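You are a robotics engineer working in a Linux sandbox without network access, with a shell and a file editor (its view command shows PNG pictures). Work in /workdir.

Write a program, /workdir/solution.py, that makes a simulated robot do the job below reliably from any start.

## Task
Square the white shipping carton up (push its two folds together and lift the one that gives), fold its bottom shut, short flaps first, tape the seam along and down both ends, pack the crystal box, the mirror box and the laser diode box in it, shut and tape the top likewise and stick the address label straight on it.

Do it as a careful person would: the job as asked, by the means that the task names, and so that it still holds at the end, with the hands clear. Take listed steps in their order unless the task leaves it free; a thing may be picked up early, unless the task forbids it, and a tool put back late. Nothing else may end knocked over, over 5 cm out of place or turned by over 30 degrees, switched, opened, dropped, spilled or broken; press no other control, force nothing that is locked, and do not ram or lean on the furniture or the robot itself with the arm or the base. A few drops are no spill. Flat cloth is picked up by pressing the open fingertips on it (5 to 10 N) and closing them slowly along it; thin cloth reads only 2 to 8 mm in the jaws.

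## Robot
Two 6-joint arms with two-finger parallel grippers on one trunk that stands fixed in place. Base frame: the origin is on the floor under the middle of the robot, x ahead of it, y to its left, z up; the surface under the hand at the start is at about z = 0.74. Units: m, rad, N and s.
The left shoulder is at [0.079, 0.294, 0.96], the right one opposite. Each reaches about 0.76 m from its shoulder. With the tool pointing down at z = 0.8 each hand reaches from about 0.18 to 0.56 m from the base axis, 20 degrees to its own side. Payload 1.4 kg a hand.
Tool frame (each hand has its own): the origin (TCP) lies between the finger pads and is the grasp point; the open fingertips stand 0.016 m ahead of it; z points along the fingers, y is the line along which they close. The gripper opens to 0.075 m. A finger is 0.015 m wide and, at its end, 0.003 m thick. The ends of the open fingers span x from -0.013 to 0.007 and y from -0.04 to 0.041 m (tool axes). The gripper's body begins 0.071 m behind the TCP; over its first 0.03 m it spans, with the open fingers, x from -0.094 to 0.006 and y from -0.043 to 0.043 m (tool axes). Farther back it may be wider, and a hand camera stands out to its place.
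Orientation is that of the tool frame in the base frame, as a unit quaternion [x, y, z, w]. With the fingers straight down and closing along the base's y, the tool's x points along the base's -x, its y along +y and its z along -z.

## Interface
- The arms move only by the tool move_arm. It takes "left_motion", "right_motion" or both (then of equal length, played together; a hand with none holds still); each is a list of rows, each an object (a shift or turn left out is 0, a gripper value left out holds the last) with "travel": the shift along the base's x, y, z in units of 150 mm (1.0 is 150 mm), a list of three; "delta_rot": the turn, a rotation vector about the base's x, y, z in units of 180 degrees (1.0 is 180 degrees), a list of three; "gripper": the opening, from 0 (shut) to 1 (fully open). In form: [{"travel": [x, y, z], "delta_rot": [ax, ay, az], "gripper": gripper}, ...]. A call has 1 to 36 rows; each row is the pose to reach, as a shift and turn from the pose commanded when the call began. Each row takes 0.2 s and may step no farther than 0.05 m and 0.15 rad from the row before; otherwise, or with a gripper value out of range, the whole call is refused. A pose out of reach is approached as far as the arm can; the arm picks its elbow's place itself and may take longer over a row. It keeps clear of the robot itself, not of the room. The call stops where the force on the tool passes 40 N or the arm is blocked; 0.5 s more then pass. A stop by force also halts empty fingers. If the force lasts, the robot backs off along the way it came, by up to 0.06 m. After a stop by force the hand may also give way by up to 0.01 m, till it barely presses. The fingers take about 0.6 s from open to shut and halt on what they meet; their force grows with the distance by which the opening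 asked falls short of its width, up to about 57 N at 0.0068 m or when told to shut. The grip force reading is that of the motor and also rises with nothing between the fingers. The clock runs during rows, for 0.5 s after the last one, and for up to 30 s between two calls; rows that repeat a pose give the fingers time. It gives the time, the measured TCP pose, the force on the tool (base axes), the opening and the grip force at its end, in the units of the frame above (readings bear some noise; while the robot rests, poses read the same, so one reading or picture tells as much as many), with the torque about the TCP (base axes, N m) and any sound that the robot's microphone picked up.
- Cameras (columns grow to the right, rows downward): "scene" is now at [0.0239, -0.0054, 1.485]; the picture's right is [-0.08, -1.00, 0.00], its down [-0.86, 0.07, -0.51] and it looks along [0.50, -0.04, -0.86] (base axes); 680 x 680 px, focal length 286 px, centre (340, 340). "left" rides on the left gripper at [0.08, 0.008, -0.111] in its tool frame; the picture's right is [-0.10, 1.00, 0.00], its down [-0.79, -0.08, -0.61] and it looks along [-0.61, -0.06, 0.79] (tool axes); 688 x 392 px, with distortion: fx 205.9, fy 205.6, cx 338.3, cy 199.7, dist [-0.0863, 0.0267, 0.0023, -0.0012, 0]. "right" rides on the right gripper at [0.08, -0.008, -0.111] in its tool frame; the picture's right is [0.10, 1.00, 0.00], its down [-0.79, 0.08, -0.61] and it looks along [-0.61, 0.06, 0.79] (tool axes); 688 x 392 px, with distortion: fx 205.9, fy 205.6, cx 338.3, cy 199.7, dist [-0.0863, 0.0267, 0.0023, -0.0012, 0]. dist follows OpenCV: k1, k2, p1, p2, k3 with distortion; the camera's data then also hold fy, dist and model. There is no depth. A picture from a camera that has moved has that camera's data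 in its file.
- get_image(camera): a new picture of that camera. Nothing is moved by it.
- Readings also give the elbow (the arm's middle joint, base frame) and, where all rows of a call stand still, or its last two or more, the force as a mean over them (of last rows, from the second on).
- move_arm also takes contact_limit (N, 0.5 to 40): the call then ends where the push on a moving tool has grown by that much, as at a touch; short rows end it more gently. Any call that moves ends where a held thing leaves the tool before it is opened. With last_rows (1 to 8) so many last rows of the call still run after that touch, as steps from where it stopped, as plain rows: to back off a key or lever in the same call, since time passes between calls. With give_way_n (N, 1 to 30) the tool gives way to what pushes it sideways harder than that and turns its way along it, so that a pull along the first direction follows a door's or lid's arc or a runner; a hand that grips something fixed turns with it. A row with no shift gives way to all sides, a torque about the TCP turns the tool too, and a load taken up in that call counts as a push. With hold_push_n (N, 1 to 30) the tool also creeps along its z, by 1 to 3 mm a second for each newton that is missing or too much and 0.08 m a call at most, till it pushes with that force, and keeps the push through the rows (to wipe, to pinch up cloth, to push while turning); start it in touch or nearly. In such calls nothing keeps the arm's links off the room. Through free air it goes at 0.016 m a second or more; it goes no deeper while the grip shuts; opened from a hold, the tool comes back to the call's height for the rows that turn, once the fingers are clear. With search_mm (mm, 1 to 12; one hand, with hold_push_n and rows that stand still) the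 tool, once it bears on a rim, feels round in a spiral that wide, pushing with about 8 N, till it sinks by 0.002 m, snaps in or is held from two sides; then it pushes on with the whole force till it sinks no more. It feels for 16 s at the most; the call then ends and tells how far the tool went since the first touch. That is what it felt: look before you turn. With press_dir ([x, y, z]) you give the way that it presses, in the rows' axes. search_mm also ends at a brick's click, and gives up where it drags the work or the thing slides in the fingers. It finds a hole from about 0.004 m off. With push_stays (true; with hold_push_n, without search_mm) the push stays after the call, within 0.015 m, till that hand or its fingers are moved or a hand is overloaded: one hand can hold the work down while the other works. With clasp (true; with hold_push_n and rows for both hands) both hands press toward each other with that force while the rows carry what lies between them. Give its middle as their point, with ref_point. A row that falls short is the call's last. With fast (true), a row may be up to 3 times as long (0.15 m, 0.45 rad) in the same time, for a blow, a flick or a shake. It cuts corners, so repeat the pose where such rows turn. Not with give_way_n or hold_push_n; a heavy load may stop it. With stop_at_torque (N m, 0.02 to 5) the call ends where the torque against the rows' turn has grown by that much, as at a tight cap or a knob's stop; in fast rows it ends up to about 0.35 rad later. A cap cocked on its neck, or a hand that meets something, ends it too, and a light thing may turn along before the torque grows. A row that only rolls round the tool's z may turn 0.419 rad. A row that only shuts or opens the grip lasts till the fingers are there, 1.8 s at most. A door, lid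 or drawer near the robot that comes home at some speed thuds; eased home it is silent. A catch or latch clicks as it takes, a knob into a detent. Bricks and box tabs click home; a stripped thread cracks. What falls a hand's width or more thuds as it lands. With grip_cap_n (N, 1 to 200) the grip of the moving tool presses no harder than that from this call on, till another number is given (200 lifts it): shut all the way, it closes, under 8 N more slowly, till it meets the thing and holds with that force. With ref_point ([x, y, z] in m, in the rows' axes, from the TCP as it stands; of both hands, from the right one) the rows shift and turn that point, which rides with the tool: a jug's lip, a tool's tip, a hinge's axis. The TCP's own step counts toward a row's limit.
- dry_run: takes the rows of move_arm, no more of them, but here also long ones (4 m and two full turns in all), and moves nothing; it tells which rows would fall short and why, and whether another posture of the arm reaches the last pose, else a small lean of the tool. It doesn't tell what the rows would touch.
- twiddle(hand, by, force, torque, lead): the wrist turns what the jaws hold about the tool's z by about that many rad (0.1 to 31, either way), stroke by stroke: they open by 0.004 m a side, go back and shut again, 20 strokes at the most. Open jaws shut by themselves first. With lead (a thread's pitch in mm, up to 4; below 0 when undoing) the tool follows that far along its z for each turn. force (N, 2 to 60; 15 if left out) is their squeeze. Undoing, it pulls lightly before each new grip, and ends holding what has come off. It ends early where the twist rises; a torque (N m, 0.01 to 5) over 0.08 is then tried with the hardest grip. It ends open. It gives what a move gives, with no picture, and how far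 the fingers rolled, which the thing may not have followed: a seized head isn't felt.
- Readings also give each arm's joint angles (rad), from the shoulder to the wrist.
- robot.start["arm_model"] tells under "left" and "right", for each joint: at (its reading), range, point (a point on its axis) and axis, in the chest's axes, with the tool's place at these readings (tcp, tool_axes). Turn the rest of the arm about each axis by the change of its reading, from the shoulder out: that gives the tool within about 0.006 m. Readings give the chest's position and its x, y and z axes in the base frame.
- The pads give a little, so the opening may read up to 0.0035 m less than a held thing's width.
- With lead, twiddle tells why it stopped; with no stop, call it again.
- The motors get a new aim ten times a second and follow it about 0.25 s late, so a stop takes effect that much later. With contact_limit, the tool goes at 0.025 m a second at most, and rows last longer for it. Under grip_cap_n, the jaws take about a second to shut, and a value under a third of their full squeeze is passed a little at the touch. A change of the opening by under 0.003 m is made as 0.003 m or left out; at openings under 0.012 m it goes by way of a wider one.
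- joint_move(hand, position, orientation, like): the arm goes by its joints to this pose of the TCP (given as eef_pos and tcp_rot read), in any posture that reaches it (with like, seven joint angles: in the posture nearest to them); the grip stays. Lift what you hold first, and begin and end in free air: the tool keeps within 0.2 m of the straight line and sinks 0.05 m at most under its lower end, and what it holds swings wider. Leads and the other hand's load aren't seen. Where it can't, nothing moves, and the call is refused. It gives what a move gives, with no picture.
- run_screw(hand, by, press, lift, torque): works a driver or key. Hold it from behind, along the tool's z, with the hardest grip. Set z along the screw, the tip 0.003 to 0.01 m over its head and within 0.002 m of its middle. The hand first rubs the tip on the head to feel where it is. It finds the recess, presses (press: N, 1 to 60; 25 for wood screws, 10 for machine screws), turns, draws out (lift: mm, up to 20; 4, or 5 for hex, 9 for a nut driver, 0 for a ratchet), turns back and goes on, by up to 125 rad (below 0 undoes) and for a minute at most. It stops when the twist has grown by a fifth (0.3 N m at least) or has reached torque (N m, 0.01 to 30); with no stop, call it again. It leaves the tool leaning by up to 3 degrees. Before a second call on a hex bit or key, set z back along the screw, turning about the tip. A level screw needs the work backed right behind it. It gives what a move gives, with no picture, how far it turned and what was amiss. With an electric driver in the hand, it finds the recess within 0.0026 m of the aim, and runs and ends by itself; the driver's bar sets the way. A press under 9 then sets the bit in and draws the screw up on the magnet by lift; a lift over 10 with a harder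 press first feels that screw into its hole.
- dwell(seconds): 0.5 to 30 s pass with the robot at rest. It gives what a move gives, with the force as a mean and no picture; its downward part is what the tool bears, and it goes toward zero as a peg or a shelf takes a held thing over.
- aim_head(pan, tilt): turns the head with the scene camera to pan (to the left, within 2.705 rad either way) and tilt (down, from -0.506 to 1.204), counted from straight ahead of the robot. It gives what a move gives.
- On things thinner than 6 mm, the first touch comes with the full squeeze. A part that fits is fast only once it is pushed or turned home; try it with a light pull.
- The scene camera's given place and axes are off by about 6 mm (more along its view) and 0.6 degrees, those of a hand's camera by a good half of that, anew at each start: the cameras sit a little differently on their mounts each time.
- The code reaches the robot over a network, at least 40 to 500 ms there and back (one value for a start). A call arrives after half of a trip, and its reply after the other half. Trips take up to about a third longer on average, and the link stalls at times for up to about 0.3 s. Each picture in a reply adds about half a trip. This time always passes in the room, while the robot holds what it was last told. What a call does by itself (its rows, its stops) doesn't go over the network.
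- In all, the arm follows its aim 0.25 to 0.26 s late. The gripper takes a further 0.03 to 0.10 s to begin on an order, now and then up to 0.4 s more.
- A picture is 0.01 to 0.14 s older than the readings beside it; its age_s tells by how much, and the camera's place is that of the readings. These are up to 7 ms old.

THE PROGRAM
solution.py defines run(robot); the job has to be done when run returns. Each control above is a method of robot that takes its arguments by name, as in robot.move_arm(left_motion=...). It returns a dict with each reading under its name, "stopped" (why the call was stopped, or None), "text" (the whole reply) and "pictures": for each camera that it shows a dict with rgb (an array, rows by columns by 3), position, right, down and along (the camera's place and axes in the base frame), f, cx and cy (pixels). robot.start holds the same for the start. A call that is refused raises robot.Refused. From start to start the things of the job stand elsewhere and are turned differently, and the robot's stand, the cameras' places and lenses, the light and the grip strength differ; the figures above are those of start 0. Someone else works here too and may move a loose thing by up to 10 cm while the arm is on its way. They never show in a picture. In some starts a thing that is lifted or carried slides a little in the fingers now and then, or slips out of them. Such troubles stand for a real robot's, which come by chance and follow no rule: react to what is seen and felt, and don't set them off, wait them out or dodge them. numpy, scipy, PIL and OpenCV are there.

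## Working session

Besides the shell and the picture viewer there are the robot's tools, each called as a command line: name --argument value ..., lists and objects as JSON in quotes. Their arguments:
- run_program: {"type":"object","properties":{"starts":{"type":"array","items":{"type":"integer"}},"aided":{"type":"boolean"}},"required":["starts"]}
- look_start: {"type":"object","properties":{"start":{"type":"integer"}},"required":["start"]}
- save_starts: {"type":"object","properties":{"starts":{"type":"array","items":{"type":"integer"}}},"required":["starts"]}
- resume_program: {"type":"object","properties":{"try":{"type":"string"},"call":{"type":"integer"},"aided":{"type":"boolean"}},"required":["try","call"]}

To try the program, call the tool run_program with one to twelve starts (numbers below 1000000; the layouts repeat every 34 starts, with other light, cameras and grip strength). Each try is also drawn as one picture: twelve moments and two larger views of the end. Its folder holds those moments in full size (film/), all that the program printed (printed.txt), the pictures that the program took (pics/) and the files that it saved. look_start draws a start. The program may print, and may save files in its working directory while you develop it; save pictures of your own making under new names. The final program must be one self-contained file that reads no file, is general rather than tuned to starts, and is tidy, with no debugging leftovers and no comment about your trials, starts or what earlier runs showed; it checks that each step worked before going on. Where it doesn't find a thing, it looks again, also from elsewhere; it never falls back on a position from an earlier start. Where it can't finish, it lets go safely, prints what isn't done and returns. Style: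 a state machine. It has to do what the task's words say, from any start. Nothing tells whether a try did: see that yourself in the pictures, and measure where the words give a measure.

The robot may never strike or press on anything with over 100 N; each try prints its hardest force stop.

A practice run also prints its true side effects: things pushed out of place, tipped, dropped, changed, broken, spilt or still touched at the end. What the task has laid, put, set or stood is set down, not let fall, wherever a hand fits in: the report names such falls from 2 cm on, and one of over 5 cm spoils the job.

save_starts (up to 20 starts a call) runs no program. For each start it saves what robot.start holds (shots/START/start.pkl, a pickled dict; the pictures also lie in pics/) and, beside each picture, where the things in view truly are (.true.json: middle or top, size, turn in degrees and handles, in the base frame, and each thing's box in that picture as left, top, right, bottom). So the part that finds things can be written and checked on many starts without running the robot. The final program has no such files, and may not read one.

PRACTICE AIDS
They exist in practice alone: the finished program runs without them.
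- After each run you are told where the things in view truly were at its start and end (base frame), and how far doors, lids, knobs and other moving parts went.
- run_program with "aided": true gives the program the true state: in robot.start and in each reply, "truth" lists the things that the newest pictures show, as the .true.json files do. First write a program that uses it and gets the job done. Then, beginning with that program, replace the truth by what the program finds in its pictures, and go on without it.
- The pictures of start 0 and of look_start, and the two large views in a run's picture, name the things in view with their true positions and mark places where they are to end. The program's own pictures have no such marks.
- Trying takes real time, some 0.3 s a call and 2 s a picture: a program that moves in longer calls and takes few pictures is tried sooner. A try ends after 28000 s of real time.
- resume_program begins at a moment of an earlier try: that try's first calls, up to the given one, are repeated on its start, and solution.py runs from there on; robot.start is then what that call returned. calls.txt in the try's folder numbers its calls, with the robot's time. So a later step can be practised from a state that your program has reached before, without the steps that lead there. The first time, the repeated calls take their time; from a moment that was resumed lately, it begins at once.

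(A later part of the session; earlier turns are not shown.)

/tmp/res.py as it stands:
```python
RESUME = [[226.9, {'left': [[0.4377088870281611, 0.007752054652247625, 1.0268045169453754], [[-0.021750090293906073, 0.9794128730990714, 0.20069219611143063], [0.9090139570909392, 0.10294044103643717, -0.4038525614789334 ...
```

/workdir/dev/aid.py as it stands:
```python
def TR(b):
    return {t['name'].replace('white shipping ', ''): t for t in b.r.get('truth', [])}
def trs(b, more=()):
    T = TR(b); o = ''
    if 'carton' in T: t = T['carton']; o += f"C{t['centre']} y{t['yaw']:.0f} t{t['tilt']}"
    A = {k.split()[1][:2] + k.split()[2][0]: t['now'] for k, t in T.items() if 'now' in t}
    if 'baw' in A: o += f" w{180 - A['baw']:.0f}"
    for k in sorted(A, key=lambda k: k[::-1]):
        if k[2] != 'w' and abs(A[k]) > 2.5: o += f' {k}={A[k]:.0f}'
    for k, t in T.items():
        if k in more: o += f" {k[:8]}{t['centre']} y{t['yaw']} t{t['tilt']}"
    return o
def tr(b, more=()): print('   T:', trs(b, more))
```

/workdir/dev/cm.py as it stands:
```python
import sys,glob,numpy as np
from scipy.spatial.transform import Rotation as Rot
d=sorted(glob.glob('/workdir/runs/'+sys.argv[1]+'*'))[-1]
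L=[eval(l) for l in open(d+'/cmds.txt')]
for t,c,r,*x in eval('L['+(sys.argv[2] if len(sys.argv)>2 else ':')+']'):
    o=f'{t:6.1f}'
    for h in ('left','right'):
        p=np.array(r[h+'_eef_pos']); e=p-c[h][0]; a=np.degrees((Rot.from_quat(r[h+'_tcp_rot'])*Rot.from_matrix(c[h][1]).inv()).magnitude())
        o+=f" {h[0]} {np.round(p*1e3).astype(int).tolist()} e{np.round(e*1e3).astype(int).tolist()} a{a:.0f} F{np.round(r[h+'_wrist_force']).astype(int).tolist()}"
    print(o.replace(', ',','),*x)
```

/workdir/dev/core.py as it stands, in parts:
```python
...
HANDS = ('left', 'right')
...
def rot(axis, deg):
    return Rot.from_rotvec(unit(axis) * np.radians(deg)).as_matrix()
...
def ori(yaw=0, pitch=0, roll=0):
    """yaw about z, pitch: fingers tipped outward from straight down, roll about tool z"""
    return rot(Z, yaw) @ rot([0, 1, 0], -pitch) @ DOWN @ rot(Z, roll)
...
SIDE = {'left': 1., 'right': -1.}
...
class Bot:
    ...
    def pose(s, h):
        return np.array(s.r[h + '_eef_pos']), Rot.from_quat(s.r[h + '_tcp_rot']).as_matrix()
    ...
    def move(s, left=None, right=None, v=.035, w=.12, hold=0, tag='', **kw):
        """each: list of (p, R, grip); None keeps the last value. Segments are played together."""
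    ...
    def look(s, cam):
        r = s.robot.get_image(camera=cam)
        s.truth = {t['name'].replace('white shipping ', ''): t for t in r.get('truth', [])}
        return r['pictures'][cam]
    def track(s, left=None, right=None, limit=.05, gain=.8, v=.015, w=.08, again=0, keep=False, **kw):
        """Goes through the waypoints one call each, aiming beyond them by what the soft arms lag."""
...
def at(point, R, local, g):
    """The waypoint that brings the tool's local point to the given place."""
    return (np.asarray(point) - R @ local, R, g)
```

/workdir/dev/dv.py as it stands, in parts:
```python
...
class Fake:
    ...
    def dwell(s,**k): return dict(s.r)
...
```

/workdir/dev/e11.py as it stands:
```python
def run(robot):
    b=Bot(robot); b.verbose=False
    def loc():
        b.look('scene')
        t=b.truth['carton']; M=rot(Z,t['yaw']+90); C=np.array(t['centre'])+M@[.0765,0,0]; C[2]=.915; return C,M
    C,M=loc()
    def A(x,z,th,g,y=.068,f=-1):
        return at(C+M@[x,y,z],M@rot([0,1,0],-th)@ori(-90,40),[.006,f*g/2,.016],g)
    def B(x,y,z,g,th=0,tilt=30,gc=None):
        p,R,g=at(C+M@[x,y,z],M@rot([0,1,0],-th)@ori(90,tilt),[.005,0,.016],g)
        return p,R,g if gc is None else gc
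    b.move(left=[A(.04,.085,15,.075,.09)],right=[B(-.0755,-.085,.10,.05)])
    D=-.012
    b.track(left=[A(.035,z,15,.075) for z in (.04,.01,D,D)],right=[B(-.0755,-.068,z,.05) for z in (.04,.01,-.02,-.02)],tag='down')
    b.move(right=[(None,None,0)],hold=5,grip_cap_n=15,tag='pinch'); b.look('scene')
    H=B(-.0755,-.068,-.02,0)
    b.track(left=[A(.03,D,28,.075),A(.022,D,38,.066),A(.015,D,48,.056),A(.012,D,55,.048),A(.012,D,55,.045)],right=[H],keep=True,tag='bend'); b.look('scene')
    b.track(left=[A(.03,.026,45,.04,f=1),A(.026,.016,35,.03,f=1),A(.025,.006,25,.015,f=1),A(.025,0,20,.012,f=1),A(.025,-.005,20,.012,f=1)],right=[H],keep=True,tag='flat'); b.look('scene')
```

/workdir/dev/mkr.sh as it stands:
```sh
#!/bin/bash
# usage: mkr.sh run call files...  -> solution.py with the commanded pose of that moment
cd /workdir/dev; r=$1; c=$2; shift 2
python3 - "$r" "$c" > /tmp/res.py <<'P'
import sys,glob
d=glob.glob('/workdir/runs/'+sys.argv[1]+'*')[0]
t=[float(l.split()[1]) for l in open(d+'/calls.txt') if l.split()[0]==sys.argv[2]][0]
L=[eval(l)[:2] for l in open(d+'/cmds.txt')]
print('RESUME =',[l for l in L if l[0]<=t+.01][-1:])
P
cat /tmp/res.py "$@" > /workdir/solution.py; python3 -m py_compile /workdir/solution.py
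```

resume_program --try "021_start20" --call 83 --aided true

```text
start 20: the program ran to its end; ended at 252 s after 16 calls; force stops 0; side effects: pk carton left bottom is still touched; pk carton back bottom is still touched; pk carton front bottom is still touched; picture: runs/027_start20/film.png
truly, at the start (base frame, m): white shipping carton middle [0.41, -0.111, 0.742], turned -88.0 degrees; crystal box middle [0.315, 0.209, 0.757], turned 171.0 degrees; white shipping carton inside top [0.365, -0.113, 0.818], turned -88.0 degrees; mirror box middle [0.371, 0.118, 0.757], turned -10.0 degrees; laser diode box middle [0.462, 0.199, 0.755], turned 42.0 degrees; address label middle [0.578, 0.125, 0.815], turned -105.0 degrees; white shipping carton front bottom flap middle [0.321, -0.114, 0.742], turned to 0.0 degrees (shut 90.0, open 0.0); white shipping carton left bottom flap middle [0.324, -0.079, 0.748], turned to 0.0 degrees (shut 90.0, open 0.0); white shipping carton back bottom flap middle [0.326, -0.264, 0.751], turned to 0.0 degrees (shut 90.0, open 0.0); white shipping carton left wall middle [0.409, -0.076, 0.748], turned to 2.0 degrees (shut 90.0, open 0.0); white shipping carton back wall middle [0.415, -0.261, 0.751], turned to 178.0 degrees (shut 90.0, open 0.0); white shipping carton left top flap middle [0.493, -0.073, 0.748], turned to 0.0 degrees (shut 90.0, open 0.0); white shipping carton front top flap middle [0.498, -0.108, 0.742], turned to 0.0 degrees (shut 90.0, open 0.0); white shipping carton back top flap middle [0.503, -0.258, 0.751], turned to 0.0 degrees (shut 90.0, open 0.0); label feeder middle [0.604, 0.119, 0.777], turned -105.0 degrees
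truly, at the end (base frame, m): white shipping carton middle [0.329, -0.08, 0.846], turned -86.0 degrees; crystal box middle [0.315, 0.209, 0.757], turned 171.0 degrees; white shipping carton inside top [0.375, -0.077, 0.921], turned -86.0 degrees; address label middle [0.578, 0.125, 0.815], turned -105.0 degrees; white shipping carton back bottom flap middle [0.415, -0.079, 0.992], turned to 13.3 degrees (shut 90.0, open 0.0); white shipping carton left bottom flap middle [0.368, -0.006, 0.924], turned to 88.0 degrees (shut 90.0, open 0.0); white shipping carton front bottom flap middle [0.296, -0.082, 0.927], turned to 14.7 degrees (shut 90.0, open 0.0); white shipping carton right bottom flap middle [0.379, -0.153, 0.927], turned to 85.0 degrees (shut 90.0, open 0.0); white shipping carton back wall middle [0.464, -0.076, 0.918], turned to 91.7 degrees (shut 90.0, open 0.0); white shipping carton left wall middle [0.39, 0.033, 0.882], turned to 88.3 degrees (shut 90.0, open 0.0); white shipping carton right wall middle [0.404, -0.19, 0.882], turned to 88.3 degrees (shut 90.0, open 0.0); white shipping carton front top flap middle [0.33, -0.08, 0.771], turned to -66.0 degrees (shut 90.0, open 0.0); white shipping carton back top flap middle [0.506, -0.074, 0.84], turned to 1.5 degrees (shut 90.0, open 0.0); white shipping carton right top flap middle [0.444, -0.186, 0.807], turned to 1.5 degrees (shut 90.0, open 0.0); label feeder middle [0.604, 0.119, 0.777], turned -105.0 degrees; leaflet middle [0.78, -0.201, 0.873], turned -91.0 degrees
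truly, parts that move: white shipping carton front bottom flap turns from 90 (shut) to 0 (open) degrees: 0 at the start, -11.2 to 19.3 on the way, 14.7 at the end; white shipping carton left bottom flap turns from 90 (shut) to 0 (open) degrees: 0 at the start, 0 to 117 on the way, 88 at the end; white shipping carton back bottom flap turns from 90 (shut) to 0 (open) degrees: 0 at the start, -1.8 to 26.1 on the way, 13.3 at the end; white shipping carton left wall turns from 90 (shut) to 0 (open) degrees: 2 at the start, 2 to 92.7 on the way, 88.3 at the end; white shipping carton back wall turns from 90 (shut) to 0 (open) degrees: 178 at the start, 87.3 to 178 on the way, 91.7 at the end; white shipping carton left top flap turns from 90 (shut) to 0 (open) degrees: 0 at the start, 0 to 0 on the way, 0 at the end; white shipping carton front top flap turns from 90 (shut) to 0 (open) degrees: 0 at the start, -74 to 0.1 on the way, -66 at the end; white shipping carton back top flap turns from 90 (shut) to 0 (open) degrees: 0 at the start, 0 to 8.9 on the way, 1.5 at the end
!! 251.8 flat stopped in row 3 (left hand): the arm was blocked; the commanded pose is now the measured one
```

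```bash
cd /workdir; python3 dev/cm.py 027 | cut -c1-260; python3 dev/sheet.py last scene 4 4 "(280,220,500,420)" 1.8
```

```text
 229.2 l [446,26,1011] e[-4,-6,-15] a2 F[1,-1,1] r [322,-164,1029] e[0,3,-2] a1 F[-3,-1,-3]  C[0.312, -0.079, 0.866] y-84 t90 w87 leb=42 rib=46
 231.0 l [445,4,978] e[-2,-5,-2] a3 F[2,-1,4] r [321,-149,971] e[1,1,-1] a1 F[0,-2,2] down C[0.312, -0.079, 0.866] y-84 t90 w87 leb=54 rib=51
 232.2 l [448,0,958] e[-1,-13,6] a5 F[-2,0,4] r [323,-147,946] e[3,4,5] a1 F[1,1,3] down C[0.312, -0.079, 0.866] y-84 t90 w87 leb=75 rib=73
 233.6 l [456,0,946] e[8,-20,23] a8 F[-2,0,5] r [336,-144,941] e[18,9,33] a6 F[-1,-2,20] down C[0.321, -0.078, 0.866] y-84 t90 w87 leb=87 rib=75 bat=7 frt=-6
 234.8 l [458,0,942] e[18,-27,33] a12 F[1,-2,6] r [338,-144,935] e[32,15,51] a11 F[-4,-1,28] down C[0.323, -0.078, 0.866] y-84 t90 w87 leb=90 rib=74 bat=9 frt=-8
 241.6 l [455,7,933] e[14,-21,23] a9 F[0,-1,4] r [346,-143,931] e[41,16,47] a13 F[-2,-3,25] pinch C[0.337, -0.076, 0.862] y-84 t88 w89 bab=3 leb=101 rib=76 frb=-11 bat=4 frt=-22
 243.9 l [449,15,927] e[28,-18,22] a10 F[4,-1,3] r [344,-143,930] e[48,19,60] a16 F[-4,-2,32] bend C[0.337, -0.076, 0.862] y-83 t88 w93 bab=14 leb=117 rib=77 frb=-11 frt=-22
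 245.4 l [421,7,949] e[29,-18,37] a13 F[2,2,7] r [312,-149,917] e[21,14,44] a9 F[-3,-4,28] bend C[0.333, -0.077, 0.856] y-84 t73 w92 bab=17 leb=112 rib=87 frt=-46
 246.6 l [400,-6,953] e[26,-29,53] a15 F[-1,-1,9] r [301,-150,906] e[3,13,37] a4 F[-3,-2,25] bend C[0.33, -0.078, 0.846] y-86 t62 w89 bab=23 leb=107 rib=86 frb=15 rit=3 frt=-66
 248.3 l [394,-10,955] e[23,-36,63] a17 F[-1,1,11] r [300,-152,902] e[-14,11,29] a4 F[-6,0,21] bend C[0.331, -0.079, 0.841] y-87 t58 w89 bab=25 leb=104 rib=86 frb=19 rit=4 frt=-74
 249.5 l [399,-10,954] e[23,-37,65] a17 F[-2,1,9] r [302,-153,903] e[-28,9,22] a6 F[-9,-1,16] bend C[0.332, -0.08, 0.841] y-87 t58 w89 bab=26 leb=105 rib=86 frb=18 rit=5 frt=-73
 251.8 l [410,-15,977] e[0,0,0] a0 F[1,1,1] r [300,-152,910] e[0,0,0] a0 F[0,0,4] flat C[0.329, -0.08, 0.846] y-86 t62 w88 bab=13 leb=88 rib=85 frb=15 frt=-66
/workdir/runs/027_start20 4 (1584, 360)
```

View /workdir/pics/a.png

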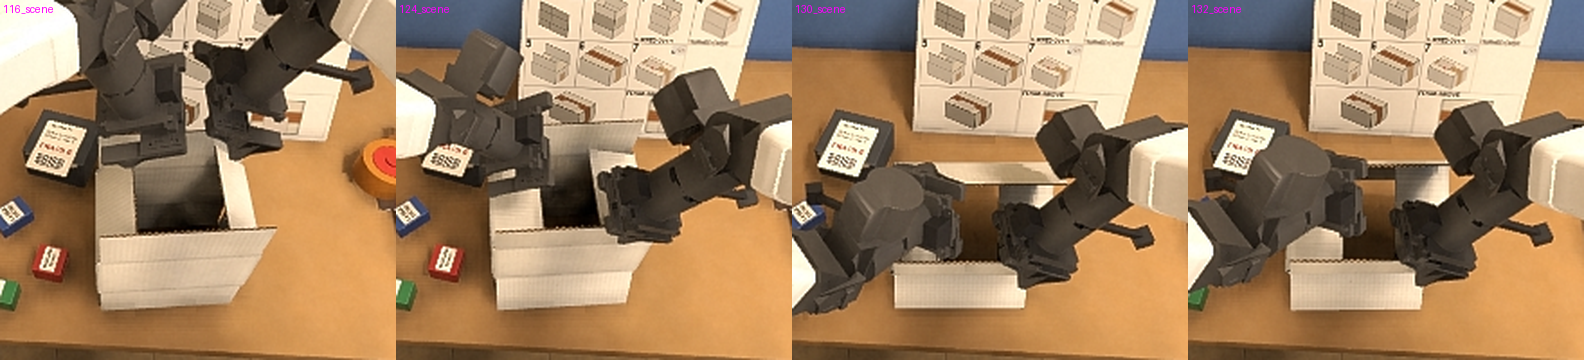

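```bash
cd /workdir; sed -i 's/tilt=30/tilt=43/; s/-.068,z,.05/-.07,z,.05/; s/-.068,-.02,0/-.07,-.02,0/' dev/e11.py; dev/mkr.sh 021 83 core.py aid.py e11.py
```

```text
(no output)
```

resume_program --try "021_start20" --call 83 --aided true

```text
start 20: the program ran to its end; ended at 252 s after 16 calls; force stops 1, the hardest at 42 N; side effects: pk carton left bottom is still touched; pk carton back bottom is still touched; pk carton right bottom is still touched; pk carton front bottom is still touched; picture: runs/028_start20/film.png
truly, at the start (base frame, m): white shipping carton middle [0.41, -0.111, 0.742], turned -88.0 degrees; crystal box middle [0.315, 0.209, 0.757], turned 171.0 degrees; white shipping carton inside top [0.365, -0.113, 0.818], turned -88.0 degrees; mirror box middle [0.371, 0.118, 0.757], turned -10.0 degrees; laser diode box middle [0.462, 0.199, 0.755], turned 42.0 degrees; address label middle [0.578, 0.125, 0.815], turned -105.0 degrees; white shipping carton front bottom flap middle [0.321, -0.114, 0.742], turned to 0.0 degrees (shut 90.0, open 0.0); white shipping carton left bottom flap middle [0.324, -0.079, 0.748], turned to 0.0 degrees (shut 90.0, open 0.0); white shipping carton back bottom flap middle [0.326, -0.264, 0.751], turned to 0.0 degrees (shut 90.0, open 0.0); white shipping carton left wall middle [0.409, -0.076, 0.748], turned to 2.0 degrees (shut 90.0, open 0.0); white shipping carton back wall middle [0.415, -0.261, 0.751], turned to 178.0 degrees (shut 90.0, open 0.0); white shipping carton left top flap middle [0.493, -0.073, 0.748], turned to 0.0 degrees (shut 90.0, open 0.0); white shipping carton front top flap middle [0.498, -0.108, 0.742], turned to 0.0 degrees (shut 90.0, open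 0.0); white shipping carton back top flap middle [0.503, -0.258, 0.751], turned to 0.0 degrees (shut 90.0, open 0.0); label feeder middle [0.604, 0.119, 0.777], turned -105.0 degrees
truly, at the end (base frame, m): white shipping carton middle [0.273, -0.071, 0.866], turned -84.0 degrees; crystal box middle [0.315, 0.209, 0.757], turned 171.0 degrees; white shipping carton inside top [0.349, -0.063, 0.911], turned -84.0 degrees; laser diode box middle [0.462, 0.199, 0.755], turned 42.0 degrees; address label middle [0.578, 0.125, 0.815], turned -105.0 degrees; white shipping carton back bottom flap middle [0.414, -0.063, 0.954], turned to 17.5 degrees (shut 90.0, open 0.0); white shipping carton right bottom flap middle [0.358, -0.14, 0.915], turned to 87.9 degrees (shut 90.0, open 0.0); white shipping carton left bottom flap middle [0.34, 0.008, 0.924], turned to 73.7 degrees (shut 90.0, open 0.0); white shipping carton front bottom flap middle [0.273, -0.071, 0.955], turned to 1.3 degrees (shut 90.0, open 0.0); white shipping carton right wall middle [0.361, -0.178, 0.866], turned to 87.6 degrees (shut 90.0, open 0.0); white shipping carton back wall middle [0.426, -0.062, 0.866], turned to 92.4 degrees (shut 90.0, open 0.0); white shipping carton left wall middle [0.338, 0.045, 0.866], turned to 87.6 degrees (shut 90.0, open 0.0); white shipping carton right top flap middle [0.361, -0.179, 0.781], turned to -1.4 degrees (shut 90.0, open 0.0); white shipping carton front top flap middle [0.276, -0.071, 0.778], turned to 5.2 degrees (shut 90.0, open 0.0); white shipping carton back top flap middle [0.426, -0.062, 0.778], turned to 0.2 degrees (shut 90.0, open 0.0); label feeder middle [0.604, 0.119, 0.777], turned -105.0 degrees
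truly, parts that move: white shipping carton front bottom flap turns from 90 (shut) to 0 (open) degrees: 0 at the start, -8 to 7.3 on the way, 1.3 at the end; white shipping carton left bottom flap turns from 90 (shut) to 0 (open) degrees: 0 at the start, 0 to 120 on the way, 73.7 at the end; white shipping carton back bottom flap turns from 90 (shut) to 0 (open) degrees: 0 at the start, -1.8 to 31 on the way, 17.5 at the end; white shipping carton left wall turns from 90 (shut) to 0 (open) degrees: 2 at the start, 2 to 92 on the way, 87.6 at the end; white shipping carton back wall turns from 90 (shut) to 0 (open) degrees: 178 at the start, 88 to 178 on the way, 92.4 at the end; white shipping carton left top flap turns from 90 (shut) to 0 (open) degrees: 0 at the start, 0 to 0 on the way, 0 at the end; white shipping carton front top flap turns from 90 (shut) to 0 (open) degrees: 0 at the start, -7.5 to 18.6 on the way, 5.2 at the end; white shipping carton back top flap turns from 90 (shut) to 0 (open) degrees: 0 at the start, -0.8 to 8.5 on the way, 0.2 at the end
!! 251.5 flat stopped in row 3 (right hand): the force on the tool passed its limit at 42 N (the readings are from after the stop); the commanded pose is now the measured one
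```

```bash
cd /workdir; python3 dev/cm.py 028 | cut -c1-260; python3 dev/sheet.py last scene 4 4 "(280,220,500,420)" 1.8
```

```text
 229.0 l [446,27,1012] e[-4,-5,-13] a2 F[4,-3,2] r [324,-168,1029] e[2,3,-1] a1 F[4,0,2]  C[0.312, -0.079, 0.866] y-84 t90 w87 leb=42 rib=46
 230.8 l [445,4,977] e[-2,-6,-3] a3 F[0,1,3] r [322,-155,970] e[1,0,-1] a1 F[1,0,2] down C[0.312, -0.079, 0.866] y-84 t90 w87 leb=54 rib=48
 232.0 l [449,1,959] e[0,-13,7] a5 F[-1,0,3] r [323,-152,948] e[3,4,7] a1 F[0,1,3] down C[0.312, -0.079, 0.866] y-84 t90 w87 leb=74 rib=70
 233.5 l [456,1,948] e[8,-20,24] a8 F[2,-1,7] r [334,-149,936] e[15,10,31] a6 F[-1,-3,18] down C[0.32, -0.078, 0.866] y-84 t90 w87 leb=86 rib=80 bat=7 frt=-6
 234.7 l [458,1,946] e[18,-26,38] a12 F[2,0,10] r [336,-149,931] e[27,16,47] a10 F[-3,-5,23] down C[0.322, -0.078, 0.866] y-84 t90 w87 leb=86 rib=80 bat=8 frt=-8
 241.5 l [454,5,933] e[13,-22,25] a9 F[-2,0,5] r [337,-149,931] e[29,16,47] a10 F[0,-6,24] pinch C[0.321, -0.078, 0.866] y-84 t90 w87 leb=103 rib=82 frb=-8 bat=7 frt=-7
 243.3 l [446,10,926] e[26,-23,26] a11 F[4,-1,4] r [335,-149,928] e[37,21,60] a14 F[-1,-10,33] bend C[0.322, -0.077, 0.866] y-84 t90 w89 bab=9 leb=120 rib=82 frb=-8 bat=4 frt=-7
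 244.9 l [412,14,927] e[18,-16,19] a9 F[3,1,5] r [301,-148,922] e[5,21,53] a9 F[-1,-6,30] bend C[0.286, -0.075, 0.862] y-84 t88 w91 bab=14 leb=118 rib=90 frb=6 frt=19
 246.4 l [402,14,932] e[19,-8,18] a9 F[4,0,2] r [297,-148,922] e[-16,25,58] a10 F[-4,-6,35] bend C[0.282, -0.074, 0.862] y-85 t86 w92 bab=28 leb=115 rib=91 frb=7 frt=18
 247.7 l [399,10,943] e[25,-4,29] a11 F[6,4,6] r [298,-148,922] e[-33,27,57] a13 F[-8,-7,35] bend C[0.282, -0.074, 0.862] y-85 t86 w92 bab=31 leb=94 rib=90 frb=6 frt=17
 249.3 l [398,6,946] e[30,-3,42] a13 F[6,5,9] r [300,-148,924] e[-42,27,55] a15 F[-10,-10,36] bend C[0.283, -0.074, 0.862] y-84 t87 w90 bab=31 leb=86 rib=90 frb=3 frt=18
 251.5 l [406,0,956] e[0,0,0] a0 F[2,0,0] r [288,-143,934] e[0,0,0] a0 F[-3,0,4] flat C[0.272, -0.071, 0.866] y-84 t90 w88 bab=17 leb=74 rib=88 frt=6
/workdir/runs/028_start20 4 (1584, 360)
```

View /workdir/pics/a.png

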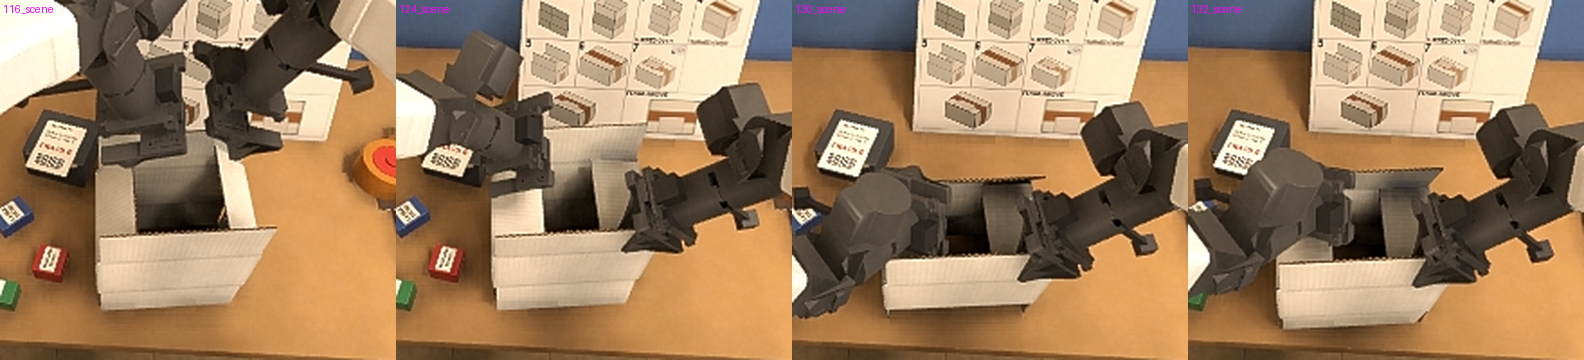

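```bash
cd /workdir; cat > dev/e11.py <<'E'
def run(robot):
    b=Bot(robot); b.verbose=False
    def loc():
        b.look('scene')
        t=b.truth['carton']; M=rot(Z,t['yaw']+90); C=np.array(t['centre'])+M@[.0765,0,0]; C[2]=.915; return C,M
    C,M=loc()
    def A(x,z,th,g,y=.072,f=-1):
        return at(C+M@[.075+x,y,z],M@rot([0,1,0],-th)@ori(-90,46),[.006,f*g/2,.016],g)
    def F(be,th,g,r=.058,y=.065):
        return A(-r*np.sin(np.radians(be)),r*np.cos(np.radians(be))+.003,th,g,y,1)
    def B(x,y,z,th=0):
        return at(C+M@[x,y,z],M@rot([0,1,0],-th)@ori(90,38),[.005,0,.016],0)
    b.move(left=[A(-.025,.075,25,.075,.09)],right=[B(-.025,-.085,.09)])
    D=-.008; H=B(-.025,-.062,-.008)
    b.track(left=[A(-.025,z,25,.075) for z in (.04,.01,D,D)],right=[B(-.025,-.062,z) for z in (.04,.01,-.008,-.008)],tag='down')
    b.track(left=[A(-.015,D,32,.052),A(-.007,D,38,.03),A(-.003,-.005,44,.014),A(-.002,-.003,52,.008),A(-.002,-.003,58,.008)],right=[H],keep=True,tag='bend'); b.look('scene')
    b.track(left=[F(57,56,.012,.03),F(60,54,.016),F(66,35,.035),F(75,20,.035),F(85,10,.03),F(92,10,.02),F(97,10,.02)],right=[H],keep=True,tag='flat'); b.look('scene')
    b.move(right=[B(-.03,-.07,.05),B(-.03,-.09,.11),B(-.11,-.09,.11),B(-.10,-.05,.06)])
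    def N(be,r=.06):
        return B(-.078+r*np.sin(np.radians(be)),-.04,r*np.cos(np.radians(be))+.003,20)
    b.track(right=[N(be) for be in (0,15,30,45,60,75,90,95)],tag='near'); b.look('scene')
    b.track(left=[A(-.053,-.004,10,.045,.065,1),A(-.053,-.004,0,.045,.065,1),A(-.053,-.008,-5,.045,.065,1)],keep=True,tag='span'); b.look('scene')
    b.move(right=[B(-.03,-.07,.06),B(-.03,-.15,.1)]); b.look('scene')
E
dev/mkr.sh 021 83 core.py aid.py e11.py
```

```text
(no output)
```

resume_program --try "021_start20" --call 83 --aided true

```text
start 20: the program ran to its end; ended at 275 s after 36 calls; force stops 0; side effects: pk carton back bottom is still touched; pk carton left bottom is still touched; picture: runs/029_start20/film.png
truly, at the start (base frame, m): white shipping carton middle [0.41, -0.111, 0.742], turned -88.0 degrees; crystal box middle [0.315, 0.209, 0.757], turned 171.0 degrees; white shipping carton inside top [0.365, -0.113, 0.818], turned -88.0 degrees; mirror box middle [0.371, 0.118, 0.757], turned -10.0 degrees; laser diode box middle [0.462, 0.199, 0.755], turned 42.0 degrees; address label middle [0.578, 0.125, 0.815], turned -105.0 degrees; white shipping carton front bottom flap middle [0.321, -0.114, 0.742], turned to 0.0 degrees (shut 90.0, open 0.0); white shipping carton left bottom flap middle [0.324, -0.079, 0.748], turned to 0.0 degrees (shut 90.0, open 0.0); white shipping carton back bottom flap middle [0.326, -0.264, 0.751], turned to 0.0 degrees (shut 90.0, open 0.0); white shipping carton left wall middle [0.409, -0.076, 0.748], turned to 2.0 degrees (shut 90.0, open 0.0); white shipping carton back wall middle [0.415, -0.261, 0.751], turned to 178.0 degrees (shut 90.0, open 0.0); white shipping carton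 left top flap middle [0.493, -0.073, 0.748], turned to 0.0 degrees (shut 90.0, open 0.0); white shipping carton front top flap middle [0.498, -0.108, 0.742], turned to 0.0 degrees (shut 90.0, open 0.0); white shipping carton back top flap middle [0.503, -0.258, 0.751], turned to 0.0 degrees (shut 90.0, open 0.0); label feeder middle [0.604, 0.119, 0.777], turned -105.0 degrees
truly, at the end (base frame, m): white shipping carton middle [0.226, -0.094, 0.866], turned -84.0 degrees; crystal box middle [0.315, 0.209, 0.757], turned 171.0 degrees; white shipping carton inside top [0.302, -0.085, 0.911], turned -84.0 degrees; mirror box middle [0.371, 0.118, 0.757], turned -10.0 degrees; laser diode box middle [0.462, 0.199, 0.755], turned 42.0 degrees; address label middle [0.578, 0.125, 0.815], turned -105.0 degrees; white shipping carton back bottom flap middle [0.377, -0.083, 0.956], turned to 2.0 degrees (shut 90.0, open 0.0); white shipping carton back wall middle [0.379, -0.084, 0.867], turned to 92.5 degrees (shut 90.0, open 0.0); white shipping carton left bottom flap middle [0.293, -0.015, 0.91], turned to 93.4 degrees (shut 90.0, open 0.0); white shipping carton left wall middle [0.291, 0.022, 0.865], turned to 87.5 degrees (shut 90.0, open 0.0); white shipping carton right bottom flap middle [0.311, -0.162, 0.916], turned to 86.6 degrees (shut 90.0, open 0.0); white shipping carton back top flap middle [0.383, -0.084, 0.779], turned to -4.0 degrees (shut 90.0, open 0.0); white shipping carton right wall middle [0.315, -0.2, 0.868], turned to 87.5 degrees (shut 90.0, open 0.0); white shipping carton front bottom flap middle [0.224, -0.093, 0.954], turned to -1.4 degrees (shut 90.0, open 0.0); white shipping carton front top flap middle [0.228, -0.095, 0.777],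 turned to 1.2 degrees (shut 90.0, open 0.0); white shipping carton right top flap middle [0.315, -0.2, 0.783], turned to 1.3 degrees (shut 90.0, open 0.0)
truly, parts that move: white shipping carton front bottom flap turns from 90 (shut) to 0 (open) degrees: 0 at the start, -1.5 to 0 on the way, -1.4 at the end; white shipping carton left bottom flap turns from 90 (shut) to 0 (open) degrees: 0 at the start, 0 to 98 on the way, 93.4 at the end; white shipping carton back bottom flap turns from 90 (shut) to 0 (open) degrees: 0 at the start, -1.8 to 53 on the way, 2 at the end; white shipping carton left wall turns from 90 (shut) to 0 (open) degrees: 2 at the start, 2 to 88.4 on the way, 87.5 at the end; white shipping carton back wall turns from 90 (shut) to 0 (open) degrees: 178 at the start, 91.6 to 178 on the way, 92.5 at the end; white shipping carton left top flap turns from 90 (shut) to 0 (open) degrees: 0 at the start, 0 to 1.3 on the way, 1.3 at the end; white shipping carton front top flap turns from 90 (shut) to 0 (open) degrees: 0 at the start, -0.1 to 4.5 on the way, 1.2 at the end; white shipping carton back top flap turns from 90 (shut) to 0 (open) degrees: 0 at the start, -4.1 to 2 on the way, -4 at the end
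!! 238.4 bend stopped in row 2 (left hand): the held thing left the tool; the commanded pose is now the measured one
!! 240.7 bend stopped in row 3 (left hand): the held thing left the tool; the commanded pose is now the measured one
!! reach  right 5 6 [ 0.375 -0.229  1.031] [ 0.01095764  0.22489602  1.40593684  1.58377745  0.65979794 -1.68957037]
!! 274.0  ['right hand out of reach, approached as far as the arm can: row 6 (row 6: joint 4 at its end (1 is at the shoulder); short by 0.01 m and 0.0 rad)']
```

```bash
cd /workdir; python3 dev/cm.py 029 | cut -c1-260; python3 dev/sheet.py last scene 5 5 "(280,220,500,420)" 1.5
```

```text
 229.0 l [451,28,1006] e[-4,-6,-14] a2 F[4,-2,1] r [374,-161,1018] e[2,3,-2] a1 F[2,0,1]  C[0.312, -0.079, 0.866] y-84 t90 w87 leb=42 rib=46
 230.6 l [454,11,981] e[-3,-5,-4] a3 F[0,1,2] r [372,-140,970] e[1,1,-1] a1 F[2,0,2] down C[0.313, -0.079, 0.866] y-84 t90 w87 leb=52 rib=53
 231.8 l [458,7,965] e[-2,-13,7] a5 F[-2,0,3] r [372,-136,949] e[2,6,7] a1 F[3,1,4] down C[0.313, -0.079, 0.866] y-84 t90 w88 leb=71 rib=73
 233.1 l [465,10,950] e[6,-17,18] a7 F[1,-1,3] r [372,-137,927] e[4,9,10] a2 F[-1,1,4] down C[0.314, -0.081, 0.866] y-84 t90 w88 leb=88 rib=95
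 234.1 l [464,10,946] e[12,-22,25] a9 F[0,-1,4] r [372,-139,923] e[5,11,10] a3 F[0,2,4] down C[0.313, -0.081, 0.866] y-84 t90 w88 leb=92 rib=99
 235.2 l [459,13,938] e[16,-24,27] a10 F[2,-3,4] r [370,-142,922] e[5,10,9] a3 F[0,0,3] bend C[0.313, -0.081, 0.866] y-84 t90 w88 bab=3 leb=98 rib=102
 236.7 l [453,12,936] e[18,-27,34] a11 F[4,-3,7] r [370,-142,921] e[4,9,8] a2 F[-1,0,3] bend C[0.314, -0.081, 0.866] y-84 t90 w88 bab=21 leb=86 rib=102
 238.4 l [448,9,935] e[0,0,0] a0 F[0,0,0] r [370,-138,925] e[0,0,0] a0 F[0,0,1] bend C[0.316, -0.08, 0.866] y-84 t89 w88 bab=37 leb=87 rib=99
 240.7 l [444,15,931] e[0,0,0] a0 F[0,0,2] r [371,-137,927] e[0,0,0] a0 F[-1,0,2] bend C[0.315, -0.078, 0.866] y-82 t90 w88 bab=44 leb=88 rib=97
 242.4 l [438,22,926] e[14,-18,35] a7 F[2,-2,4] r [370,-145,924] e[3,5,9] a2 F[1,2,4] bend C[0.313, -0.076, 0.866] y-81 t90 w88 bab=53 leb=90 rib=102
 244.2 l [415,20,928] e[16,-3,24] a5 F[3,0,4] r [369,-144,922] e[2,3,9] a2 F[-1,0,4] flat C[0.298, -0.083, 0.866] y-76 t90 w87 bab=51 leb=89 rib=103 frt=4
 246.2 l [382,10,932] e[9,2,8] a3 F[3,-1,0] r [368,-143,920] e[0,2,6] a1 F[0,-1,4] flat C[0.27, -0.101, 0.866] y-72 t90 w87 bab=44 leb=89 rib=104 frt=4
 247.8 l [379,6,939] e[10,6,6] a3 F[0,2,0] r [374,-143,922] e[4,1,6] a1 F[1,-1,4] flat C[0.264, -0.112, 0.866] y-69 t90 w87 bab=28 leb=89 rib=102
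 249.5 l [377,-1,938] e[9,3,4] a3 F[-3,3,-2] r [373,-142,920] e[6,0,4] a2 F[0,1,2] flat C[0.256, -0.122, 0.866] y-69 t90 w87 bab=12 leb=89 rib=102
 250.9 l [380,-2,936] e[9,0,6] a3 F[-1,1,0] r [367,-142,920] e[2,0,1] a1 F[0,0,2] flat C[0.25, -0.115, 0.866] y-74 t90 w87 bab=8 leb=88 rib=102
 252.5 l [383,-2,936] e[8,-3,12] a3 F[-2,1,2] r [367,-142,921] e[0,-1,0] a0 F[0,-1,3] flat C[0.253, -0.111, 0.866] y-75 t90 w87 bab=10 leb=87 rib=101
 253.5 l [387,-1,934] e[10,-4,20] a4 F[-1,1,5] r [369,-141,922] e[-1,0,-1] a0 F[0,0,1] flat C[0.256, -0.109, 0.867] y-76 t90 w87 bab=10 leb=87 rib=101
 256.6 l [388,-1,934] e[10,-4,20] a4 F[-1,0,4] r [295,-141,991] e[0,-4,0] a1 F[0,0,1]  C[0.256, -0.109, 0.867] y-76 t90 w88 bab=10 leb=87 rib=87
 258.4 l [388,-1,934] e[10,-4,20] a4 F[0,1,5] r [309,-130,990] e[-1,-4,-3] a1 F[0,0,0] near C[0.256, -0.109, 0.868] y-76 t90 w88 bab=10 leb=87 rib=87
 259.6 l [388,-1,934] e[10,-4,20] a4 F[-1,1,5] r [323,-125,988] e[-3,-4,-5] a2 F[-1,0,-2] near C[0.256, -0.109, 0.868] y-76 t90 w88 bab=10 leb=87 rib=87
 260.9 l [388,-1,934] e[10,-4,20] a4 F[-1,2,4] r [339,-123,984] e[-3,-5,-5] a2 F[0,-1,0] near C[0.256, -0.109, 0.868] y-76 t90 w88 bab=10 leb=87 rib=87
 262.1 l [388,-1,934] e[10,-4,20] a4 F[-1,2,4] r [353,-120,975] e[-2,-4,-4] a2 F[-3,-2,-2] near C[0.256, -0.109, 0.868] y-76 t90 w88 bab=10 leb=87 rib=87
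 263.4 l [388,-1,934] e[10,-4,20] a4 F[-1,0,5] r [363,-120,966] e[-1,-4,-1] a1 F[0,1,1] near C[0.256, -0.109, 0.868] y-76 t90 w88 bab=10 leb=87 rib=87
 264.6 l [388,-1,934] e[10,-5,20] a4 F[-1,1,5] r [368,-119,948] e[-2,-3,-2] a1 F[0,0,1] near C[0.256, -0.109, 0.868] y-76 t91 w88 bab=10 leb=87 rib=87
 265.8 l [388,-1,934] e[10,-5,20] a4 F[-1,1,5] r [370,-119,933] e[-1,-4,-1] a1 F[-1,0,1] near C[0.256, -0.109, 0.868] y-76 t91 w88 bab=10 leb=87 rib=87
 266.8 l [388,-1,934] e[10,-5,20] a4 F[-1,1,5] r [370,-119,929] e[0,-3,1] a1 F[-1,1,2] near C[0.256, -0.109, 0.868] y-76 t91 w87 bab=10 leb=87 rib=88
 268.7 l [390,-4,935] e[21,-8,31] a7 F[2,1,7] r [370,-119,930] e[0,-3,1] a1 F[0,1,1] span C[0.243, -0.106, 0.866] y-79 t90 w88 bab=15 leb=87 rib=88
 270.1 l [389,-4,930] e[28,-12,32] a9 F[0,1,6] r [371,-119,930] e[1,-3,1] a1 F[0,1,1] span C[0.236, -0.1, 0.866] y-82 t90 w87 bab=10 leb=90 rib=88
 271.5 l [387,-4,927] e[31,-16,34] a11 F[-3,2,7] r [373,-118,931] e[3,-3,2] a1 F[0,0,1] span C[0.231, -0.098, 0.866] y-83 t90 w87 bab=3 leb=91 rib=87 bat=-4
 274.0 l [384,-2,925] e[29,-14,32] a10 F[1,1,7] r [372,-225,1022] e[0,0,0] a0 F[-2,1,-2]  C[0.226, -0.094, 0.866] y-84 t89 w88 leb=93 rib=87 bat=-4
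/workdir/runs/029_start20 5 (1650, 300)
```

View /workdir/pics/a.png

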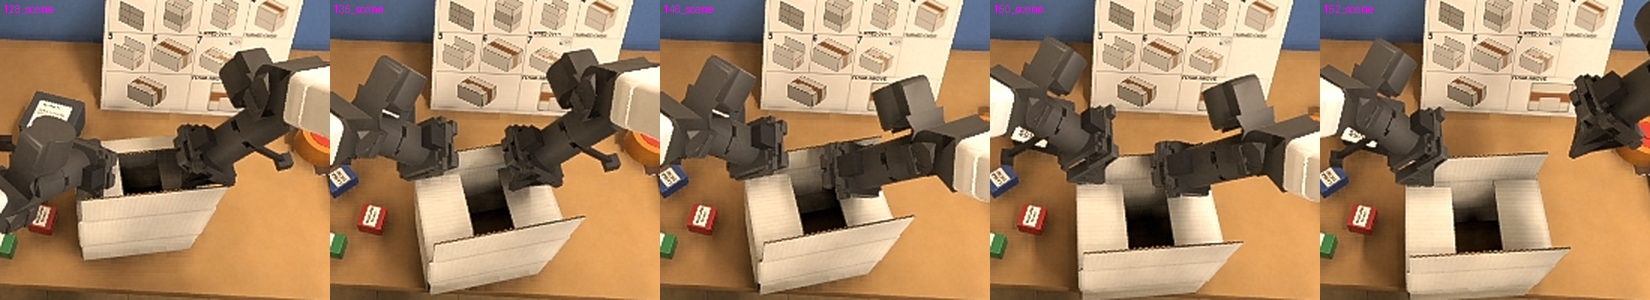

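```bash
cd /workdir; cat > dev/e12.py <<'E'
def run(robot):
    b=Bot(robot); b.verbose=False
    def loc():
        b.look('scene')
        t=b.truth['carton']; M=rot(Z,t['yaw']+90); C=np.array(t['centre'])+M@[.0765,0,0]; C[2]=.915; return C,M
    C,M=loc()
    def B(h,x,y,z,th=0):
        s=SIDE[h]; return at(C+M@[x,s*y,z],M@rot([0,1,0],-th)@ori(-90*s,38),[.005,0,.016],0)
    both=lambda L:{h:[B(h,*a) for a in L] for h in HANDS}
    b.move(**both([(0,.085,.09)]))
    for T in (0,10,30):
        b.track(**both([(0,.062,z) for z in (.04,.01,-.008,-.008)]),tag='down')
        if T: b.r=robot.dwell(seconds=T)
        b.move(**both([(0,.07,.06)]),v=.02,tag=f'up{T}')
        b.r=robot.dwell(seconds=3); tr(b)
E
dev/mkr.sh 021 83 core.py aid.py e12.py
```

```text
(no output)
```

resume_program --try "021_start20" --call 83 --aided true

```text
start 20: the program ran to its end; ended at 302 s after 22 calls; force stops 0; side effects: none; picture: runs/030_start20/film.png
truly, at the start (base frame, m): white shipping carton middle [0.41, -0.111, 0.742], turned -88.0 degrees; crystal box middle [0.315, 0.209, 0.757], turned 171.0 degrees; white shipping carton inside top [0.365, -0.113, 0.818], turned -88.0 degrees; mirror box middle [0.371, 0.118, 0.757], turned -10.0 degrees; laser diode box middle [0.462, 0.199, 0.755], turned 42.0 degrees; address label middle [0.578, 0.125, 0.815], turned -105.0 degrees; white shipping carton front bottom flap middle [0.321, -0.114, 0.742], turned to 0.0 degrees (shut 90.0, open 0.0); white shipping carton left bottom flap middle [0.324, -0.079, 0.748], turned to 0.0 degrees (shut 90.0, open 0.0); white shipping carton back bottom flap middle [0.326, -0.264, 0.751], turned to 0.0 degrees (shut 90.0, open 0.0); white shipping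 carton left wall middle [0.409, -0.076, 0.748], turned to 2.0 degrees (shut 90.0, open 0.0); white shipping carton back wall middle [0.415, -0.261, 0.751], turned to 178.0 degrees (shut 90.0, open 0.0); white shipping carton left top flap middle [0.493, -0.073, 0.748], turned to 0.0 degrees (shut 90.0, open 0.0); white shipping carton front top flap middle [0.498, -0.108, 0.742], turned to 0.0 degrees (shut 90.0, open 0.0); white shipping carton back top flap middle [0.503, -0.258, 0.751], turned to 0.0 degrees (shut 90.0, open 0.0); label feeder middle [0.604, 0.119, 0.777], turned -105.0 degrees
truly, at the end (base frame, m): white shipping carton middle [0.31, -0.08, 0.866], turned -83.0 degrees; crystal box middle [0.315, 0.209, 0.757], turned 171.0 degrees; white shipping carton inside top [0.386, -0.071, 0.911], turned -83.0 degrees; mirror box middle [0.371, 0.118, 0.757], turned -10.0 degrees; laser diode box middle [0.462, 0.199, 0.755], turned 42.0 degrees; address label middle [0.578, 0.125, 0.815], turned -105.0 degrees; white shipping carton left bottom flap middle [0.375, 0.003, 0.932], turned to 60.6 degrees (shut 90.0, open 0.0); white shipping carton right bottom flap middle [0.397, -0.153, 0.933], turned to 59.1 degrees (shut 90.0, open 0.0); white shipping carton back bottom flap middle [0.464, -0.069, 0.955], turned to -1.7 degrees (shut 90.0, open 0.0); white shipping carton front bottom flap middle [0.309, -0.08, 0.955], turned to -1.5 degrees (shut 90.0, open 0.0); white shipping carton left wall middle [0.373, 0.037, 0.866], turned to 87.2 degrees (shut 90.0, open 0.0); white shipping carton right wall middle [0.4, -0.185, 0.866], turned to 87.2 degrees (shut 90.0, open 0.0); white shipping carton back wall middle [0.463, -0.069, 0.866], turned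 to 92.8 degrees (shut 90.0, open 0.0); white shipping carton back top flap middle [0.462, -0.069, 0.778], turned to 0.8 degrees (shut 90.0, open 0.0); white shipping carton front top flap middle [0.31, -0.08, 0.778], turned to 0.7 degrees (shut 90.0, open 0.0); label feeder middle [0.604, 0.119, 0.777], turned -105.0 degrees
truly, parts that move: white shipping carton front bottom flap turns from 90 (shut) to 0 (open) degrees: 0 at the start, -1.5 to 0 on the way, -1.5 at the end; white shipping carton left bottom flap turns from 90 (shut) to 0 (open) degrees: 0 at the start, 0 to 102.2 on the way, 60.6 at the end; white shipping carton back bottom flap turns from 90 (shut) to 0 (open) degrees: 0 at the start, -1.8 to 0 on the way, -1.7 at the end; white shipping carton left wall turns from 90 (shut) to 0 (open) degrees: 2 at the start, 2 to 87.5 on the way, 87.2 at the end; white shipping carton back wall turns from 90 (shut) to 0 (open) degrees: 178 at the start, 92.5 to 178 on the way, 92.8 at the end; white shipping carton left top flap turns from 90 (shut) to 0 (open) degrees: 0 at the start, 0 to 0 on the way, 0 at the end; white shipping carton front top flap turns from 90 (shut) to 0 (open) degrees: 0 at the start, 0 to 0.7 on the way, 0.7 at the end; white shipping carton back top flap turns from 90 (shut) to 0 (open) degrees: 0 at the start, 0 to 1.1 on the way, 0.8 at the end
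   T: C[0.31, -0.079, 0.866] y-83 t90 w87 leb=52 rib=51
   T: C[0.31, -0.08, 0.866] y-83 t90 w87 leb=61 rib=59
   T: C[0.31, -0.08, 0.866] y-83 t90 w87 leb=61 rib=59
```

```bash
cd /workdir; python3 dev/cm.py 030 | cut -c1-260
```

```text
 228.8 l [374,15,1007] e[-4,-5,-13] a2 F[-2,0,-1] r [400,-160,1018] e[2,2,-2] a1 F[4,0,1]  C[0.312, -0.079, 0.866] y-84 t90 w87 leb=42 rib=46
 230.4 l [378,-10,967] e[-3,-7,-3] a3 F[1,0,4] r [396,-137,970] e[1,1,-1] a1 F[2,-1,4] down C[0.312, -0.079, 0.866] y-84 t90 w87 leb=58 rib=53
 231.7 l [381,-12,946] e[-3,-14,3] a4 F[0,0,3] r [397,-134,944] e[3,5,3] a1 F[2,1,3] down C[0.312, -0.079, 0.866] y-84 t90 w87 leb=78 rib=78
 232.9 l [382,-12,927] e[-1,-20,7] a6 F[-4,0,1] r [397,-135,930] e[4,8,10] a2 F[0,1,4] down C[0.313, -0.079, 0.866] y-84 t90 w88 leb=96 rib=92
 234.0 l [387,-3,924] e[4,-18,7] a6 F[-2,0,3] r [397,-135,926] e[5,11,12] a3 F[-3,1,3] down C[0.312, -0.079, 0.866] y-84 t90 w88 leb=101 rib=96
 235.6 l [376,0,975] e[-4,-4,-16] a1 F[-3,2,-2] r [395,-142,989] e[-1,4,-2] a1 F[0,0,-2] up0 C[0.31, -0.079, 0.866] y-83 t90 w87 leb=52 rib=51
 240.7 l [378,-8,966] e[-3,-5,-5] a3 F[2,-1,3] r [396,-137,970] e[1,2,-1] a0 F[3,0,1] down C[0.31, -0.079, 0.866] y-83 t90 w87 leb=58 rib=54
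 242.0 l [381,-12,947] e[-2,-12,2] a4 F[-4,2,2] r [397,-136,945] e[2,4,4] a0 F[2,1,3] down C[0.31, -0.079, 0.866] y-83 t90 w87 leb=77 rib=77
 243.2 l [383,-12,927] e[0,-18,6] a6 F[0,-2,4] r [397,-135,930] e[4,7,10] a2 F[-2,1,3] down C[0.311, -0.08, 0.866] y-83 t90 w88 leb=96 rib=93
 244.2 l [386,-5,924] e[4,-18,6] a6 F[1,-2,4] r [397,-136,924] e[5,9,9] a3 F[0,1,4] down C[0.311, -0.08, 0.866] y-83 t90 w88 leb=101 rib=99
 256.6 l [375,0,974] e[-5,-4,-16] a2 F[-1,0,-1] r [395,-143,987] e[-1,3,-4] a1 F[0,0,0] up10 C[0.31, -0.08, 0.866] y-83 t90 w87 leb=61 rib=59
 261.7 l [378,-8,963] e[-3,-5,-8] a3 F[1,-1,1] r [396,-138,969] e[0,0,-2] a1 F[2,1,2] down C[0.31, -0.08, 0.866] y-83 t90 w87 leb=61 rib=59
 262.9 l [381,-10,945] e[-3,-10,-1] a4 F[-1,-1,3] r [397,-136,945] e[2,3,2] a1 F[1,1,3] down C[0.31, -0.08, 0.866] y-83 t90 w87 leb=78 rib=77
 264.2 l [382,-10,927] e[-2,-15,2] a5 F[0,-1,4] r [397,-135,929] e[4,5,8] a2 F[-3,1,2] down C[0.31, -0.08, 0.866] y-83 t90 w88 leb=97 rib=93
 265.2 l [384,-6,924] e[1,-16,3] a5 F[1,0,3] r [396,-136,924] e[4,7,8] a2 F[0,1,3] down C[0.31, -0.08, 0.866] y-83 t90 w88 leb=101 rib=99
 298.0 l [376,0,976] e[-4,-5,-14] a2 F[4,-3,1] r [396,-142,987] e[0,4,-4] a1 F[0,1,-1] up30 C[0.31, -0.08, 0.866] y-83 t90 w87 leb=61 rib=59
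```

```bash
cd /workdir; tail -3 runs/029*/calls.txt; cat > dev/e12.py <<'E'
def run(robot):
    b=Bot(robot); b.verbose=False
    p,R=b.pose('left')
    b.move(left=[(p-.03*R[:,2],),(p-.1*R[:,2]+.03*Z,)],v=.01,tag='out'); b.look('scene'); tr(b)
    print([(k,v['now']) for k,v in b.truth.items() if 'now' in v])
    b.r=robot.dwell(seconds=10); tr(b)
    b.move(right=[([.33,-.22,1.0],ori(80,25))]); b.look('right'); b.look('left')
E
dev/mkr.sh 029 119 core.py aid.py e12.py
```

```text
117 271.8 s get_image
118 274.0 s move_arm
119 274.3 s get_image
```

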